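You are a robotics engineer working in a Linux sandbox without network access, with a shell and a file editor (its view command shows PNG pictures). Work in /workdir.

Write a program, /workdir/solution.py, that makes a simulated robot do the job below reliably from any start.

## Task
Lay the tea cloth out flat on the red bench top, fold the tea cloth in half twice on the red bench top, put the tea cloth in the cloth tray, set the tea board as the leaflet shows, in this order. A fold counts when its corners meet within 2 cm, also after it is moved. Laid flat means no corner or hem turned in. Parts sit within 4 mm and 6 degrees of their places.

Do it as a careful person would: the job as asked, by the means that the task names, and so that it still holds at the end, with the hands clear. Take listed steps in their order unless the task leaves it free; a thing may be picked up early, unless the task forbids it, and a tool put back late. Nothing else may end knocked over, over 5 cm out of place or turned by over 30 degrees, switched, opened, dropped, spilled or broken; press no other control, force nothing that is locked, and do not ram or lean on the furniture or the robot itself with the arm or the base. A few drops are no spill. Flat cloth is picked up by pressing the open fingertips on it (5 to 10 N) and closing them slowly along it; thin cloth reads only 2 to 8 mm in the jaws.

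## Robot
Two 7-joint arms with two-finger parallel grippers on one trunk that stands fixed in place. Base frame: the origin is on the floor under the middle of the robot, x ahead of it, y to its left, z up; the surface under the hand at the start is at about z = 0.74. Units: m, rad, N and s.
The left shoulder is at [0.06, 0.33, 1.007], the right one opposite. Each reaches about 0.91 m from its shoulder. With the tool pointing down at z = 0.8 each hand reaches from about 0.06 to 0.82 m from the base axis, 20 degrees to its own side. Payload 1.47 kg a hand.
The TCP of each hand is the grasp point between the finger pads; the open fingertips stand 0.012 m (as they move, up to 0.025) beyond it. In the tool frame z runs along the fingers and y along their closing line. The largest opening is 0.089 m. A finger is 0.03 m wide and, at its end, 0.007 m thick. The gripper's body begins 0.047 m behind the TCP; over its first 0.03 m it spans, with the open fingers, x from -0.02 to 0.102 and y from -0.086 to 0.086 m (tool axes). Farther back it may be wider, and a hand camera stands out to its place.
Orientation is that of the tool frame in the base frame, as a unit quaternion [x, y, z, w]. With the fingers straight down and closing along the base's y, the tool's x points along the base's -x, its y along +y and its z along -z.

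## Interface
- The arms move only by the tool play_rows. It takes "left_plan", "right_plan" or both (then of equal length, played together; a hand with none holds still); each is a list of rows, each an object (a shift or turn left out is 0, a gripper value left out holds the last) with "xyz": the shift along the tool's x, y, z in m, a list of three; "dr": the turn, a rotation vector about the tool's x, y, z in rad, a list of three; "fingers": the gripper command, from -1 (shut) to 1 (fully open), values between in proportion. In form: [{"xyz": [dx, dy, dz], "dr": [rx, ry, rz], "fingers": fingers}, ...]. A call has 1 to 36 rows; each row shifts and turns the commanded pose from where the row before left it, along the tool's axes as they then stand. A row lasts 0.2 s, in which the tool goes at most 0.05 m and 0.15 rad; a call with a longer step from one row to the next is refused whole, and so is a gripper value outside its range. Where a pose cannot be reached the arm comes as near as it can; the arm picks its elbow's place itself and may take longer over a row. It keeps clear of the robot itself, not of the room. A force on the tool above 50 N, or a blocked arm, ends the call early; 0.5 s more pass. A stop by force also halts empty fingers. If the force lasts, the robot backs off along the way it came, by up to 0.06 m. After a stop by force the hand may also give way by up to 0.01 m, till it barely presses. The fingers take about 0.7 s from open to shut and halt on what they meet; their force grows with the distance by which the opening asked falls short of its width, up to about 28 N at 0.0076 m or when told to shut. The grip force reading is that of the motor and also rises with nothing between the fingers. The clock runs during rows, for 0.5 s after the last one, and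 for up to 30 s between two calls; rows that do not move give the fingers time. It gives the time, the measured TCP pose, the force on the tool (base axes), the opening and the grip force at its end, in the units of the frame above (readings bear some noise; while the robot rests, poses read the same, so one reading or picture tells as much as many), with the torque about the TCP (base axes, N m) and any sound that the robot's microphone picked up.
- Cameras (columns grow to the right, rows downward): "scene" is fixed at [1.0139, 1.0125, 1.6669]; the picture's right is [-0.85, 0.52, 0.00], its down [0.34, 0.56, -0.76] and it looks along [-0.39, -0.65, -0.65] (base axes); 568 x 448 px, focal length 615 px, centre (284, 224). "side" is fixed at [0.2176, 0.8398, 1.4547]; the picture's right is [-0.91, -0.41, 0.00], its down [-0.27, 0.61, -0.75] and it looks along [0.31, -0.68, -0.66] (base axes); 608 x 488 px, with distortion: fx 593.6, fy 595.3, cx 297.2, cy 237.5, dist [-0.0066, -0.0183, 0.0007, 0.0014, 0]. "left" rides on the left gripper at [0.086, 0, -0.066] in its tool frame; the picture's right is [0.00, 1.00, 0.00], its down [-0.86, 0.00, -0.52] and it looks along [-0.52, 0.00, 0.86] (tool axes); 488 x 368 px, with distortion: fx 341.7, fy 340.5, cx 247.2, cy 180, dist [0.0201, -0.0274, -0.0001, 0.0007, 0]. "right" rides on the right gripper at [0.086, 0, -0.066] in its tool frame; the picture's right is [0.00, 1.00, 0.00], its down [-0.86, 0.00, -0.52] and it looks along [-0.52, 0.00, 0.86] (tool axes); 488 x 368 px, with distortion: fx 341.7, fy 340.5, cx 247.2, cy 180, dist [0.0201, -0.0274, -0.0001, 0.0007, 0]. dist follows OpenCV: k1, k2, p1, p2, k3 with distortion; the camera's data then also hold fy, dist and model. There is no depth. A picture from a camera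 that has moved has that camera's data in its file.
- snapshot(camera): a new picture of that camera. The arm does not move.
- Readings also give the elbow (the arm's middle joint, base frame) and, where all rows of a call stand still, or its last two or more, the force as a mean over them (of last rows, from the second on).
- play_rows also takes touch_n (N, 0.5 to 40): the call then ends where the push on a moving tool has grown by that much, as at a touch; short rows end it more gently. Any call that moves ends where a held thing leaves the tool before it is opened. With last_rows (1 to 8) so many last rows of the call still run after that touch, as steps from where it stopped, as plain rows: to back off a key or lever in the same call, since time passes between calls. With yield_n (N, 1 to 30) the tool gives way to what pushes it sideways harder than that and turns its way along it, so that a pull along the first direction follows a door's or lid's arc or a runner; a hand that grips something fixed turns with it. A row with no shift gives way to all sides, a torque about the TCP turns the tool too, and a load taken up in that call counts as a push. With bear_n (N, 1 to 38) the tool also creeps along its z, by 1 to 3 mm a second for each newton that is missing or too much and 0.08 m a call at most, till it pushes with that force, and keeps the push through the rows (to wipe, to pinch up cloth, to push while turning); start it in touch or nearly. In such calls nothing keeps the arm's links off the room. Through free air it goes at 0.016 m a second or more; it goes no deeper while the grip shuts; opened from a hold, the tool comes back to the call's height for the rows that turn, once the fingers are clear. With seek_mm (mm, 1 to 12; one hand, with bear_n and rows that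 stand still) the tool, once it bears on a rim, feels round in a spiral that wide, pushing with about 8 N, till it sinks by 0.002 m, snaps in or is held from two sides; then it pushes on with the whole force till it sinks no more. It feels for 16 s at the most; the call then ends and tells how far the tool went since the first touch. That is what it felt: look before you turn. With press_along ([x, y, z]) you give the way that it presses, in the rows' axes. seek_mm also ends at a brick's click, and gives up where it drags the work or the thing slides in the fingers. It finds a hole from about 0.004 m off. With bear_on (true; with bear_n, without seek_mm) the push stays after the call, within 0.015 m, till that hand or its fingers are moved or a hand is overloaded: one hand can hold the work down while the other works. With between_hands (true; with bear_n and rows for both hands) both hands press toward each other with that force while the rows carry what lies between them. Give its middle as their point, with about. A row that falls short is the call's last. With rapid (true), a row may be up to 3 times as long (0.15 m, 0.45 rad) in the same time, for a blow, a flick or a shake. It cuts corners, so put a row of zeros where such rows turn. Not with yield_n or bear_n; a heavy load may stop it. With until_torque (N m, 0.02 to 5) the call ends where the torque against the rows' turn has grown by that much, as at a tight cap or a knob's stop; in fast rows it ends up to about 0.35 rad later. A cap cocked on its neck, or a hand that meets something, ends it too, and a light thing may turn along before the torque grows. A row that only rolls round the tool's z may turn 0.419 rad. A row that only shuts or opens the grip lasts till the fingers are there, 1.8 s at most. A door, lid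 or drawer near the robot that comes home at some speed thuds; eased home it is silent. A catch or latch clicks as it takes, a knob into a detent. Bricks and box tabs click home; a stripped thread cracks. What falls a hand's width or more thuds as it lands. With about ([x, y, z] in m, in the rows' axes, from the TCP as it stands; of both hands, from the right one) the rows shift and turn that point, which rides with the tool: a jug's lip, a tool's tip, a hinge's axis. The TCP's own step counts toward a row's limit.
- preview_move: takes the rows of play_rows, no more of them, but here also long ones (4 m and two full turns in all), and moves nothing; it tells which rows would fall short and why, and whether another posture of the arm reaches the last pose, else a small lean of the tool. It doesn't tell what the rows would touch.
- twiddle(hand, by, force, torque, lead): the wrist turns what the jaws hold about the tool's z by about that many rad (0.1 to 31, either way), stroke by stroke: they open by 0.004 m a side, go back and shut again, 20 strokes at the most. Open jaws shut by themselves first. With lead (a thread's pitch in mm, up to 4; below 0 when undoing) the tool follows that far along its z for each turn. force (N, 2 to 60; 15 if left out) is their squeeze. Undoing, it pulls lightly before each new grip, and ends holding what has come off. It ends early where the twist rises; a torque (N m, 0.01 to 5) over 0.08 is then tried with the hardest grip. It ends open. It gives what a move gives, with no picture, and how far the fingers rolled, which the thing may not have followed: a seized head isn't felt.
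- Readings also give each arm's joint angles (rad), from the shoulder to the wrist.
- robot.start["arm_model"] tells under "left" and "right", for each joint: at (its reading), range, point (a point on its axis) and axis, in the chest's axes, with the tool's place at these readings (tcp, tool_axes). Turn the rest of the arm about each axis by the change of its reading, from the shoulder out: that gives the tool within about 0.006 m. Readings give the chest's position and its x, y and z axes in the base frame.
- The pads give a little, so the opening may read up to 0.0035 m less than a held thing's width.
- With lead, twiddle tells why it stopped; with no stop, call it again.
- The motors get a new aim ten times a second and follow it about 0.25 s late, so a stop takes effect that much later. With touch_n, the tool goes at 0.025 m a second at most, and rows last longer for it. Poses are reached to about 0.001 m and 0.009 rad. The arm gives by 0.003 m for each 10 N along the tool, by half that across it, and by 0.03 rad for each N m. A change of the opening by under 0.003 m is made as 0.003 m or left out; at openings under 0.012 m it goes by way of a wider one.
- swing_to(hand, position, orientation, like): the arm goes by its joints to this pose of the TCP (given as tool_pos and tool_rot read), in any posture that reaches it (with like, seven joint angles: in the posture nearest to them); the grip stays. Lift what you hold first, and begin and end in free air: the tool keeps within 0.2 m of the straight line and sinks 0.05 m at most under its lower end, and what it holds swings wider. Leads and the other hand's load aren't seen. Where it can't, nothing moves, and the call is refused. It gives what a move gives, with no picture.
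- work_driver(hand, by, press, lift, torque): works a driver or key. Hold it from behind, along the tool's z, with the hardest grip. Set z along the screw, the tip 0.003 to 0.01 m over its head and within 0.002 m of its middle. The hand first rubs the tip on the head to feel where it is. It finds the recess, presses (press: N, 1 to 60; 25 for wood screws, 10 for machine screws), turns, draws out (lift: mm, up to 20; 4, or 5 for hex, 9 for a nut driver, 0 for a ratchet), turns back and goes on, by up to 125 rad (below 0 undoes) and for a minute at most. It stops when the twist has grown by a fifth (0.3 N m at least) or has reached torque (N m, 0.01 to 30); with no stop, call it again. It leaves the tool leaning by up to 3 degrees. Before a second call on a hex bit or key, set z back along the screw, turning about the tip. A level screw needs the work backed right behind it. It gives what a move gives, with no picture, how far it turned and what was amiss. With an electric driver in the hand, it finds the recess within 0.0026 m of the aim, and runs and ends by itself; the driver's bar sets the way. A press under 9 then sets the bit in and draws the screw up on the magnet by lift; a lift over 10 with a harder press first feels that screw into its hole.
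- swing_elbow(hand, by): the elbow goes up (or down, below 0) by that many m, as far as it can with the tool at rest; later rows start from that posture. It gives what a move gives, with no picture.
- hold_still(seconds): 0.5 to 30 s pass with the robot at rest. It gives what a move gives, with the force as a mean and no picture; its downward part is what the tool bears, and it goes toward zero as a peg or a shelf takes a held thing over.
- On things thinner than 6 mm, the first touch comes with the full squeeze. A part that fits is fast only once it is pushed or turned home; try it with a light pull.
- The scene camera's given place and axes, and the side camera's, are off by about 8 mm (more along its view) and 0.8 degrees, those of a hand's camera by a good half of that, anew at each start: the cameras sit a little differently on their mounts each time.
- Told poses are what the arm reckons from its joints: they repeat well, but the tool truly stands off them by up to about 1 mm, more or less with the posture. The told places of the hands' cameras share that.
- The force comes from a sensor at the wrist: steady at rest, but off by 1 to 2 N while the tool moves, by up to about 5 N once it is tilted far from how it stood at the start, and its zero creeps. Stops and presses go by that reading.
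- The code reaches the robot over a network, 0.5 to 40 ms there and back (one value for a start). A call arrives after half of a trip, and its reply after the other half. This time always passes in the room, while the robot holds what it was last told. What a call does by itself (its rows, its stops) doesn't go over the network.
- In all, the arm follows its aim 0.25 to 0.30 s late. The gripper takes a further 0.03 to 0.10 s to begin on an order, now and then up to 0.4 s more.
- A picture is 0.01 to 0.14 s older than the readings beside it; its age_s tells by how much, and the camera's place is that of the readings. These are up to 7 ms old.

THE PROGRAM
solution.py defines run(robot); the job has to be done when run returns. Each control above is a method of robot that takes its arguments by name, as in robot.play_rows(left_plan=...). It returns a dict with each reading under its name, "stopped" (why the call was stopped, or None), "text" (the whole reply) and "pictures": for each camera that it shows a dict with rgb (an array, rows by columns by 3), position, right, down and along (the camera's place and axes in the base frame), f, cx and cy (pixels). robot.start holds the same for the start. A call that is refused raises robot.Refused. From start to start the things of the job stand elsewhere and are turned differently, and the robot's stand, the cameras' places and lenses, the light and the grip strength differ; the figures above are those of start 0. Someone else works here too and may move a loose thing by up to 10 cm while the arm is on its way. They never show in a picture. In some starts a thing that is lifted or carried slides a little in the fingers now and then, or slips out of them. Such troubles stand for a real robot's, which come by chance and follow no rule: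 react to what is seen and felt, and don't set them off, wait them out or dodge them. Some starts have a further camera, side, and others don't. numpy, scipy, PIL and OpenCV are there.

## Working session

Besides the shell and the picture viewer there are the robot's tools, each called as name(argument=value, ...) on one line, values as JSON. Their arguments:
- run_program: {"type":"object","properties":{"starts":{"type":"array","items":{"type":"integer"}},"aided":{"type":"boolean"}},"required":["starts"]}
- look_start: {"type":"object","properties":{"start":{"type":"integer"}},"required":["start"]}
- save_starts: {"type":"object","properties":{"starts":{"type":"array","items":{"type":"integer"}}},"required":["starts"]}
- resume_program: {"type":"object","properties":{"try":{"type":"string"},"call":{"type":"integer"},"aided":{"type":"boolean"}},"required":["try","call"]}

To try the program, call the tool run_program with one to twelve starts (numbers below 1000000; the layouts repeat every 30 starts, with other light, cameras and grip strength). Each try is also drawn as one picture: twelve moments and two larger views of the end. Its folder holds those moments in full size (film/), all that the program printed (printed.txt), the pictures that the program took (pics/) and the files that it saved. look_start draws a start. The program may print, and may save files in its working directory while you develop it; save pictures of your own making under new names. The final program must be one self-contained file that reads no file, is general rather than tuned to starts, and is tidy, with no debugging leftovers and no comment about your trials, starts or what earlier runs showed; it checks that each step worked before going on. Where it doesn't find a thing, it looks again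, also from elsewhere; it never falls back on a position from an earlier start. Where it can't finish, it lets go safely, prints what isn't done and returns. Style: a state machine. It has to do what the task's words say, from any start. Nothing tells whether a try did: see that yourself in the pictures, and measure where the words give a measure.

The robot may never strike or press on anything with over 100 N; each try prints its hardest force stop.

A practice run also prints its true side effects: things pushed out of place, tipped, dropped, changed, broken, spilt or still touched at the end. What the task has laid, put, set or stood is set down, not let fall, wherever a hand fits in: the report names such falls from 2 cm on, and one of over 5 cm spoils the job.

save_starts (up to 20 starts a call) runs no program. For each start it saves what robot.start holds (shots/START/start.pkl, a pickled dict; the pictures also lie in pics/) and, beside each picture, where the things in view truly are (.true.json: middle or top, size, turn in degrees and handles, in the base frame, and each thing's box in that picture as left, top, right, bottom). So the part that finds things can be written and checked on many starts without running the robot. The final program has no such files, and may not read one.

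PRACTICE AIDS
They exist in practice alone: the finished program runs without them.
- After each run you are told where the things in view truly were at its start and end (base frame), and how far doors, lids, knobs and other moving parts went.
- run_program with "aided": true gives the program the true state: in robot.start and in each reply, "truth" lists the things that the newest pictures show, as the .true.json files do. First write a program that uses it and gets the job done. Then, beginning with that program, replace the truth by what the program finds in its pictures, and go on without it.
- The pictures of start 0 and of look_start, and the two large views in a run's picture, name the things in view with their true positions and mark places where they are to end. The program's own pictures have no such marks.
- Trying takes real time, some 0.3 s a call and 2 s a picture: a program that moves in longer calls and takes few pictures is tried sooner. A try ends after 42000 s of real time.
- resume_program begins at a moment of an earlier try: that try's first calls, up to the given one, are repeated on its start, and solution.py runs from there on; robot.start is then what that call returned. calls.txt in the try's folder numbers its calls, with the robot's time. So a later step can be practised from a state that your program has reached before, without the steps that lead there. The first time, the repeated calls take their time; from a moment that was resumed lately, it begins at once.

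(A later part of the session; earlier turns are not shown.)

```bash
cd /workdir; ls dev; wc dev/m_*.py
```

```text
base0.py
cols.sh
e1.py
e10.py
e11.py
e12.py
e13.py
e14.py
e15.py
e16.py
e17.py
e18.py
e19.py
e2.py
e20.py
e21.py
e22.py
e23.py
e24.py
e25.py
e26.py
e26_good.py
e27.py
e28.py
e29.py
e3.py
e30.py
e31.py
e32.py
e33.py
e34.py
e4.py
e5.py
e6.py
e7.py
e8.py
e9.py
ed.py
flat.py
gab.py
gab2.py
head.py
held.py
hems.py
hemveto.py
kite.py
last.sh
lay.py
layers.py
ld.py
lib.py
m_arm.py
m_bench.py
m_cloth.py
m_geo.py
m_job.py
m_parts.py
m_view.py
mk.sh
mock.py
mock2.py
mock3.py
mont.py
mounts071.pkl
names.py
old_cloth.py
osh.sh
pairfit.py
pairfit2.py
pairfit3.py
pairs.py
pics.sh
plan_tow.py
policy.py
rows.sh
seq.sh
show.sh
spine.py
stretch.py
t1.py
t2.py
tipshow.py
tuck.py
variant.txt
virt.py
vis0.py
x_cloth.py
x_dbg.py
x_truth.py
zoom.py
   138    743   6943 dev/m_arm.py
   355   2699  21624 dev/m_bench.py
   830   5702  46397 dev/m_cloth.py
   147    779   5512 dev/m_geo.py
   242   1084  10687 dev/m_job.py
   271   1897  15610 dev/m_parts.py
   101    622   5110 dev/m_view.py
  2084  13526 111883 total
```

```bash
cd /workdir/dev; cat head.py m_geo.py m_arm.py
```

```text
import numpy as np, cv2, json, pickle, os, sys
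from collections import Counter, namedtuple
from contextlib import contextmanager, suppress
from itertools import chain, permutations, product
from scipy import ndimage, optimize, spatial
from scipy.spatial.transform import Rotation as Rot
START = int(os.getcwd().split('start')[-1].split('_')[0]) if 'start' in os.getcwd() else 0
_log = open('log.txt', 'a') if 'runs' in os.getcwd() else sys.stdout
def log(*a): print(' '.join(str(x) for x in a).replace(', ', ' ').replace(' 0.', ' .').replace('[0.', '[.').replace('-0.', '-.').replace('np.float64', ''), file=_log, flush=True)
np.set_printoptions(precision=3, suppress=True, linewidth=200)
def truth(rep, name): return [t for t in rep.get('truth', []) if t['name'] == name]
PI = np.pi
HANDS = ("left", "right")
OTHER = {"left": "right", "right": "left"}
SIDE = {"left": 1.0, "right": -1.0}
SHOULDER = {"left": np.array([0.06, 0.33, 1.007]), "right": np.array([0.06, -0.33, 1.007])}
BENCH_Z = 0.74
OPEN = 0.089
UPPER_ARM, FOREARM = 0.298, 0.351
CAMERA_AT = np.array([0.086, 0.0, -0.066])
CAMERA_AXES = np.array([[0, 1, 0], [-0.855, 0, -0.518], [-0.518, 0, 0.855]]).T
CAMERA_TILT = 0.545
HAND_BALLS = np.array([  # x, y, z in the tool frame and radius
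    [0, 0, 0.005, 0.022], [0, 0.03, -0.055, 0.04], [0, -0.03, -0.055, 0.04], [0, 0, -0.11, 0.058],
    [-0.03, 0, -0.11, 0.035], [0.088, 0, -0.072, 0.03], [0, 0, -0.18, 0.05], [0, 0, -0.25, 0.06]])


class Trouble(Exception):
    """A step did not come out as it should."""


def wrap(angle):
    return (angle + PI) % (2 * PI) - PI


def norm(v):
    return np.linalg.norm(v, axis=-1)


def unit(v):
    return np.asarray(v, float) / max(norm(v), 1e-12)


def heading(angle):
    return np.array([np.cos(angle), np.sin(angle)])


def angle_of(v):
    return float(np.arctan2(v[1], v[0]))


def across(v):
    return np.array([-v[1], v[0]])


def turned(v, angle):
    return np.asarray(v, float) @ np.array([heading(angle), across(heading(angle))])


def above(xy, height):
    return np.array([xy[0], xy[1], BENCH_Z + height])


def tip_length(width):
    """How far the fingertips stand beyond the TCP at an opening."""
    return np.sqrt(0.055 ** 2 - (width / 2 - 0.009) ** 2) - 0.030


def finger_command(width):
    return float(np.clip(2 * width / OPEN - 1, -1, 1))


# A pose is [x, y, z, yaw, lean x, lean y]. The hand's camera looks along the yaw, the
# jaws close across it, and the lean is the way in which the fingers tip from straight down.

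def rotation(pose):
    lean = Rot.from_rotvec([pose[5], -pose[4], 0]).as_matrix()
    return lean @ Rot.from_euler("z", pose[3]).as_matrix() @ np.diag([-1.0, 1.0, -1.0])


def easy_yaw(hand, point):
    """The yaw at which the last joint stands in the middle of its range."""
    return angle_of(point[:2] - SHOULDER[hand][:2]) + PI


def twist(hand, point, yaw):
    return wrap(yaw - easy_yaw(hand, point))


def flange_of(hand, pose):
    """Where the last joint is, seen from the shoulder."""
    return pose[:3] - 0.2467 * rotation(pose)[:, 2] - SHOULDER[hand]


def wrist_distance(hand, pose):
    z, flange = rotation(pose)[:, 2], flange_of(hand, pose)
    return norm(flange - 0.076 * unit(flange - z * (flange @ z)))


def reach(hand, xy):
    return norm(np.asarray(xy)[..., :2] - SHOULDER[hand][:2])


def pose_at(hand, point, yaw, lean=(0, 0), beyond=0.0):
    """The pose with the spot `beyond` the TCP at a point, leaning outward if the reach needs it."""
    point = np.asarray(point, float)
    outward = unit(point[:2] - SHOULDER[hand][:2])
    for extra in np.arange(0, 0.9, 0.01):
        pose = np.r_[point, yaw, np.add(lean, extra * outward)]
        pose[:3] -= beyond * rotation(pose)[:, 2]
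        if wrist_distance(hand, pose) < 0.636:
            break
    return pose


def view_pose(target, distance, yaw, tilt=CAMERA_TILT, hand=None):
    """The pose that aims a hand's camera at a target. The full tilt looks straight down; with
    the hand named, it looks as much aslant as keeps the wrist in reach and away from the shoulder."""
    outward = unit(target[:2] - SHOULDER[hand][:2]) if hand else 0
    for extra in sorted(np.arange(-0.6, 0.9, 0.02), key=abs):
        pose = np.r_[0, 0, 0, yaw, extra * outward - tilt * heading(yaw)]
        pose[:3] = target - rotation(pose) @ (CAMERA_AT + distance * CAMERA_AXES[:, 2])
        if not hand or wrist_distance(hand, pose) < 0.63 and norm(flange_of(hand, pose)[:2]) > 0.28:
            break
    return pose


def hand_shape(width):
    """Balls that cover the hand at an opening: x, y, z in the tool frame and radius."""
    finger = [(x, y, z, radius) for x in (-0.01, 0, 0.01)
              for y, z, radius in ((0.0035, tip_length(width) - 0.004, 0.005), (0.005, 0.003, 0.006), (0.009, -0.018, 0.009))]
    finger += [(0, 0.018, -0.042, 0.017), (0, 0.02, -0.065, 0.022)]
    return np.array([(x, side * (width / 2 + y), z, radius) for x, y, z, radius in finger for side in (-1, 1)]
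                    + [(0, 0, -0.085, 0.038), (0.05, 0, -0.073, 0.025), (0.085, 0, -0.073, 0.026), (0, 0, -0.13, 0.06), (0, 0, -0.2, 0.06)])


def placed(poses, shape):
    return np.array([pose[:3] + shape[:, :3] @ rotation(pose).T for pose in poses])


def arm_balls(hand, pose, elbow=None):
    """The centres and radii of balls that cover an arm. An elbow that isn't given points upward."""
    R, shoulder = rotation(pose), SHOULDER[hand]
    centres = pose[:3] + HAND_BALLS[:, :3] @ R.T
    inward = unit(shoulder - centres[-1])
    wrist = centres[-1] + 0.076 * unit(inward - R[:, 2] * (inward @ R[:, 2]))
    if elbow is None:
        way, length = unit(wrist - shoulder), norm(wrist - shoulder)
        along = np.clip((UPPER_ARM ** 2 - FOREARM ** 2 + length ** 2) / (2 * length), -UPPER_ARM, UPPER_ARM)
        elbow = shoulder + along * way + np.sqrt(UPPER_ARM ** 2 - along ** 2) * unit([0, 0, 1] - way * way[2])
    links = np.vstack([np.linspace(wrist, elbow, 7), np.linspace(elbow, shoulder, 5)[1:]])
    return np.vstack([centres, links]), np.r_[HAND_BALLS[:, 3], np.full(len(links), 0.062)]


def arm_gap(poses):
    """The room between the two arms."""
    (a, ra), (b, rb) = (arm_balls(hand, poses[hand]) for hand in HANDS)
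    return (norm(a[:, None] - b[None]) - ra[:, None] - rb[None]).min()
HOME = {"left": np.array([0.44, 0.45, 1.1, PI, 0, 0]), "right": np.array([0.5, -0.27, 1.1, PI, 0, 0])}


class Arms:
    """Moves both arms through lists of poses and keeps the last readings."""

    def __init__(self, robot):
        self.robot = robot
        self.last = robot.start
        self.mounts = {hand: np.zeros(6) for hand in HANDS}
        self.rest = {"left": pose_at("left", [0.42, 0.58, 1.08], PI), "right": pose_at("right", [0.5, -0.35, 1.08], PI)}

    def pose(self, hand):
        R = Rot.from_quat(self.last[hand + "_tool_rot"]).as_matrix()
        lean = unit(R[:2, 2]) * np.arctan2(norm(R[:2, 2]), -R[2, 2])
        level = Rot.from_rotvec([lean[1], -lean[0], 0]).as_matrix().T @ R
        return np.r_[self.last[hand + "_tool_pos"], angle_of(-level[:, 0]), lean]

    def width(self, hand):
        return self.last[hand + "_width"]

    def tip(self, hand):
        pose = self.pose(hand)
        return pose[:3] + tip_length(self.width(hand)) * rotation(pose)[:, 2]

    def call(self, control, **arguments):
        try:
            self.last = control(**arguments)
        except self.robot.Refused as refusal:
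            raise Trouble("a call was refused: %s" % refusal) from None
        return self.last["stopped"]

    def play(self, plans, **options):
        return self.call(self.robot.play_rows, **{hand + "_plan": rows for hand, rows in plans.items()}, **options)

    def rows(self, ways, step, turn):
        tracks = {}
        for hand, way in ways.items():
            track = np.vstack([self.pose(hand), way])
            track[:, 3] = [easy_yaw(hand, p) + twist(hand, p, p[3]) for p in track]
            tracks[hand] = track
        legs = np.diff(np.array(list(tracks.values())), axis=1)
        counts = np.ceil(np.maximum(norm(legs[..., :3]) / step, norm(legs[..., 3:]) / turn).max(0) + 1e-6).astype(int)
        plans = {}
        for hand, track in tracks.items():
            poses = np.vstack([track[:1]] + [np.linspace(track[i], track[i + 1], n + 1)[1:] for i, n in enumerate(counts)])
            turns = [rotation(p) for p in poses]
            plans[hand] = [{"xyz": (turns[i].T @ (poses[i + 1, :3] - poses[i, :3])).tolist(),
                            "dr": Rot.from_matrix(turns[i].T @ turns[i + 1]).as_rotvec().tolist()}
                           for i in range(len(poses) - 1)]
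        return plans

    def move(self, ways, step=0.045, turn=0.13, width=None, **options):
        """Takes each hand through its poses. Returns why it stopped if options allow a stop."""
        ways = {hand: np.array([pose_at(hand, p[:3], p[3], p[4:]) for p in np.atleast_2d(way)]) for hand, way in ways.items()}
        if step <= 0.005:
            self.wait(0.5)
        plans = self.rows(ways, step, turn)
        if width is not None:
            for rows in plans.values():
                rows[0]["fingers"] = finger_command(width)
        for first in range(0, len(next(iter(plans.values()))), 36):
            stopped = self.play({hand: rows[first:first + 36] for hand, rows in plans.items()}, **options)
            if stopped and options:
                return stopped
            if stopped:
                raise Trouble("a move was stopped: " + str(stopped))
        for hand, way in ways.items():
            if norm(self.pose(hand)[:3] - way[-1, :3]) > 0.015:
                log("SHORT", hand, way[-1], self.pose(hand), self.last[hand + "_joint angles"])
                raise Trouble("the %s hand fell short" % hand)
        return None

    def shift(self, hands, by, **options):
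        return self.move({hand: self.pose(hand) + np.r_[by, 0, 0, 0] for hand in hands}, **options)

    def nudge(self, steps, **options):
        """Shifts each hand by its steps from where it was last told to be, as while it presses on something."""
        return self.play({hand: [{"xyz": (rotation(self.pose(hand)).T @ step).tolist()} for step in own]
                          for hand, own in steps.items()}, **options)

    def grip(self, hands, width):
        self.play({hand: [{"fingers": finger_command(width)}] for hand in hands})

    def wait(self, seconds):
        self.call(self.robot.hold_still, seconds=seconds)

    def swing(self, hand, pose):
        """Goes to a pose by the joints, into the posture with the elbow up and the wrist untwisted."""
        bearing = easy_yaw(hand, pose) - PI
        like = [-SIDE[hand] * bearing, -0.3, 0, 2.0, 0, 1.4, 0]
        self.call(self.robot.swing_to, hand=hand, position=pose[:3].tolist(), like=like,
                  orientation=Rot.from_matrix(rotation(pose)).as_quat().tolist())

    def askew(self, hand):
        """Whether an elbow has wandered aside."""
        return abs(self.last[hand + "_joint angles"][2]) > 0.5 or self.last[hand + "_elbow"][2] < SHOULDER[hand][2] + 0.2

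    def halfway(self, hand):
        """A pose on the way to the place of rest that keeps the wrist away from the shoulder."""
        pose = self.pose(hand)
        middle = (pose + self.rest[hand]) / 2
        middle[:2] += unit(middle[:2] - SHOULDER[hand][:2]) * max(0.44 - reach(hand, middle), 0)
        middle[3] = easy_yaw(hand, middle) + (twist(hand, pose, pose[3]) + twist(hand, self.rest[hand], PI)) / 2
        return middle

    def park(self, hands):
        """Takes hands that are in free air to their places of rest, and brings back their elbows.
        The right elbow comes back first, as a wall may stand on its side."""
        ways = {hand: [self.halfway(hand), self.rest[hand]] for hand in hands
                if norm(self.pose(hand)[:3] - self.rest[hand][:3]) > 0.01 and not (hand == "right" and self.askew(hand))}
        if ways:
            self.move(ways)
        for hand in filter(self.askew, hands):
            dbg(log, "straighten", hand, np.array(self.last[hand + "_joint angles"][:3]), self.pose(hand)[:3])
            if hand == "right" and arm_gap({hand: HOME[hand], "left": self.pose("left")}) > 0.1:
                self.swing(hand, HOME[hand])
                self.move({hand: self.rest[hand]})
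            else:
                self.swing(hand, self.rest[hand])

    def untangle(self):
        """Frees arms that have run into each other or to the end of a joint."""
        for hand in 2 * HANDS:
            with suppress(Trouble):
                self.shift([hand], [0, 0, 0.05], step=0.02, rapid=False)
            with suppress(Trouble):
                self.shift([hand], 0.1 * unit(HOME[hand][:3] - self.pose(hand)[:3]), step=0.02, rapid=False)
        for hand in 2 * HANDS:
            with suppress(Trouble):
                self.swing(hand, HOME[hand])

    def view(self, hand, settle=0.5):
        self.wait(settle)
        self.shot = self.robot.snapshot(camera=hand)
        view = View(self.shot["pictures"][hand], self.width(hand), self.mounts[hand])
        view.hide(*arm_balls(OTHER[hand], self.pose(OTHER[hand]), np.array(self.last[OTHER[hand] + "_elbow"])))
        return view
```

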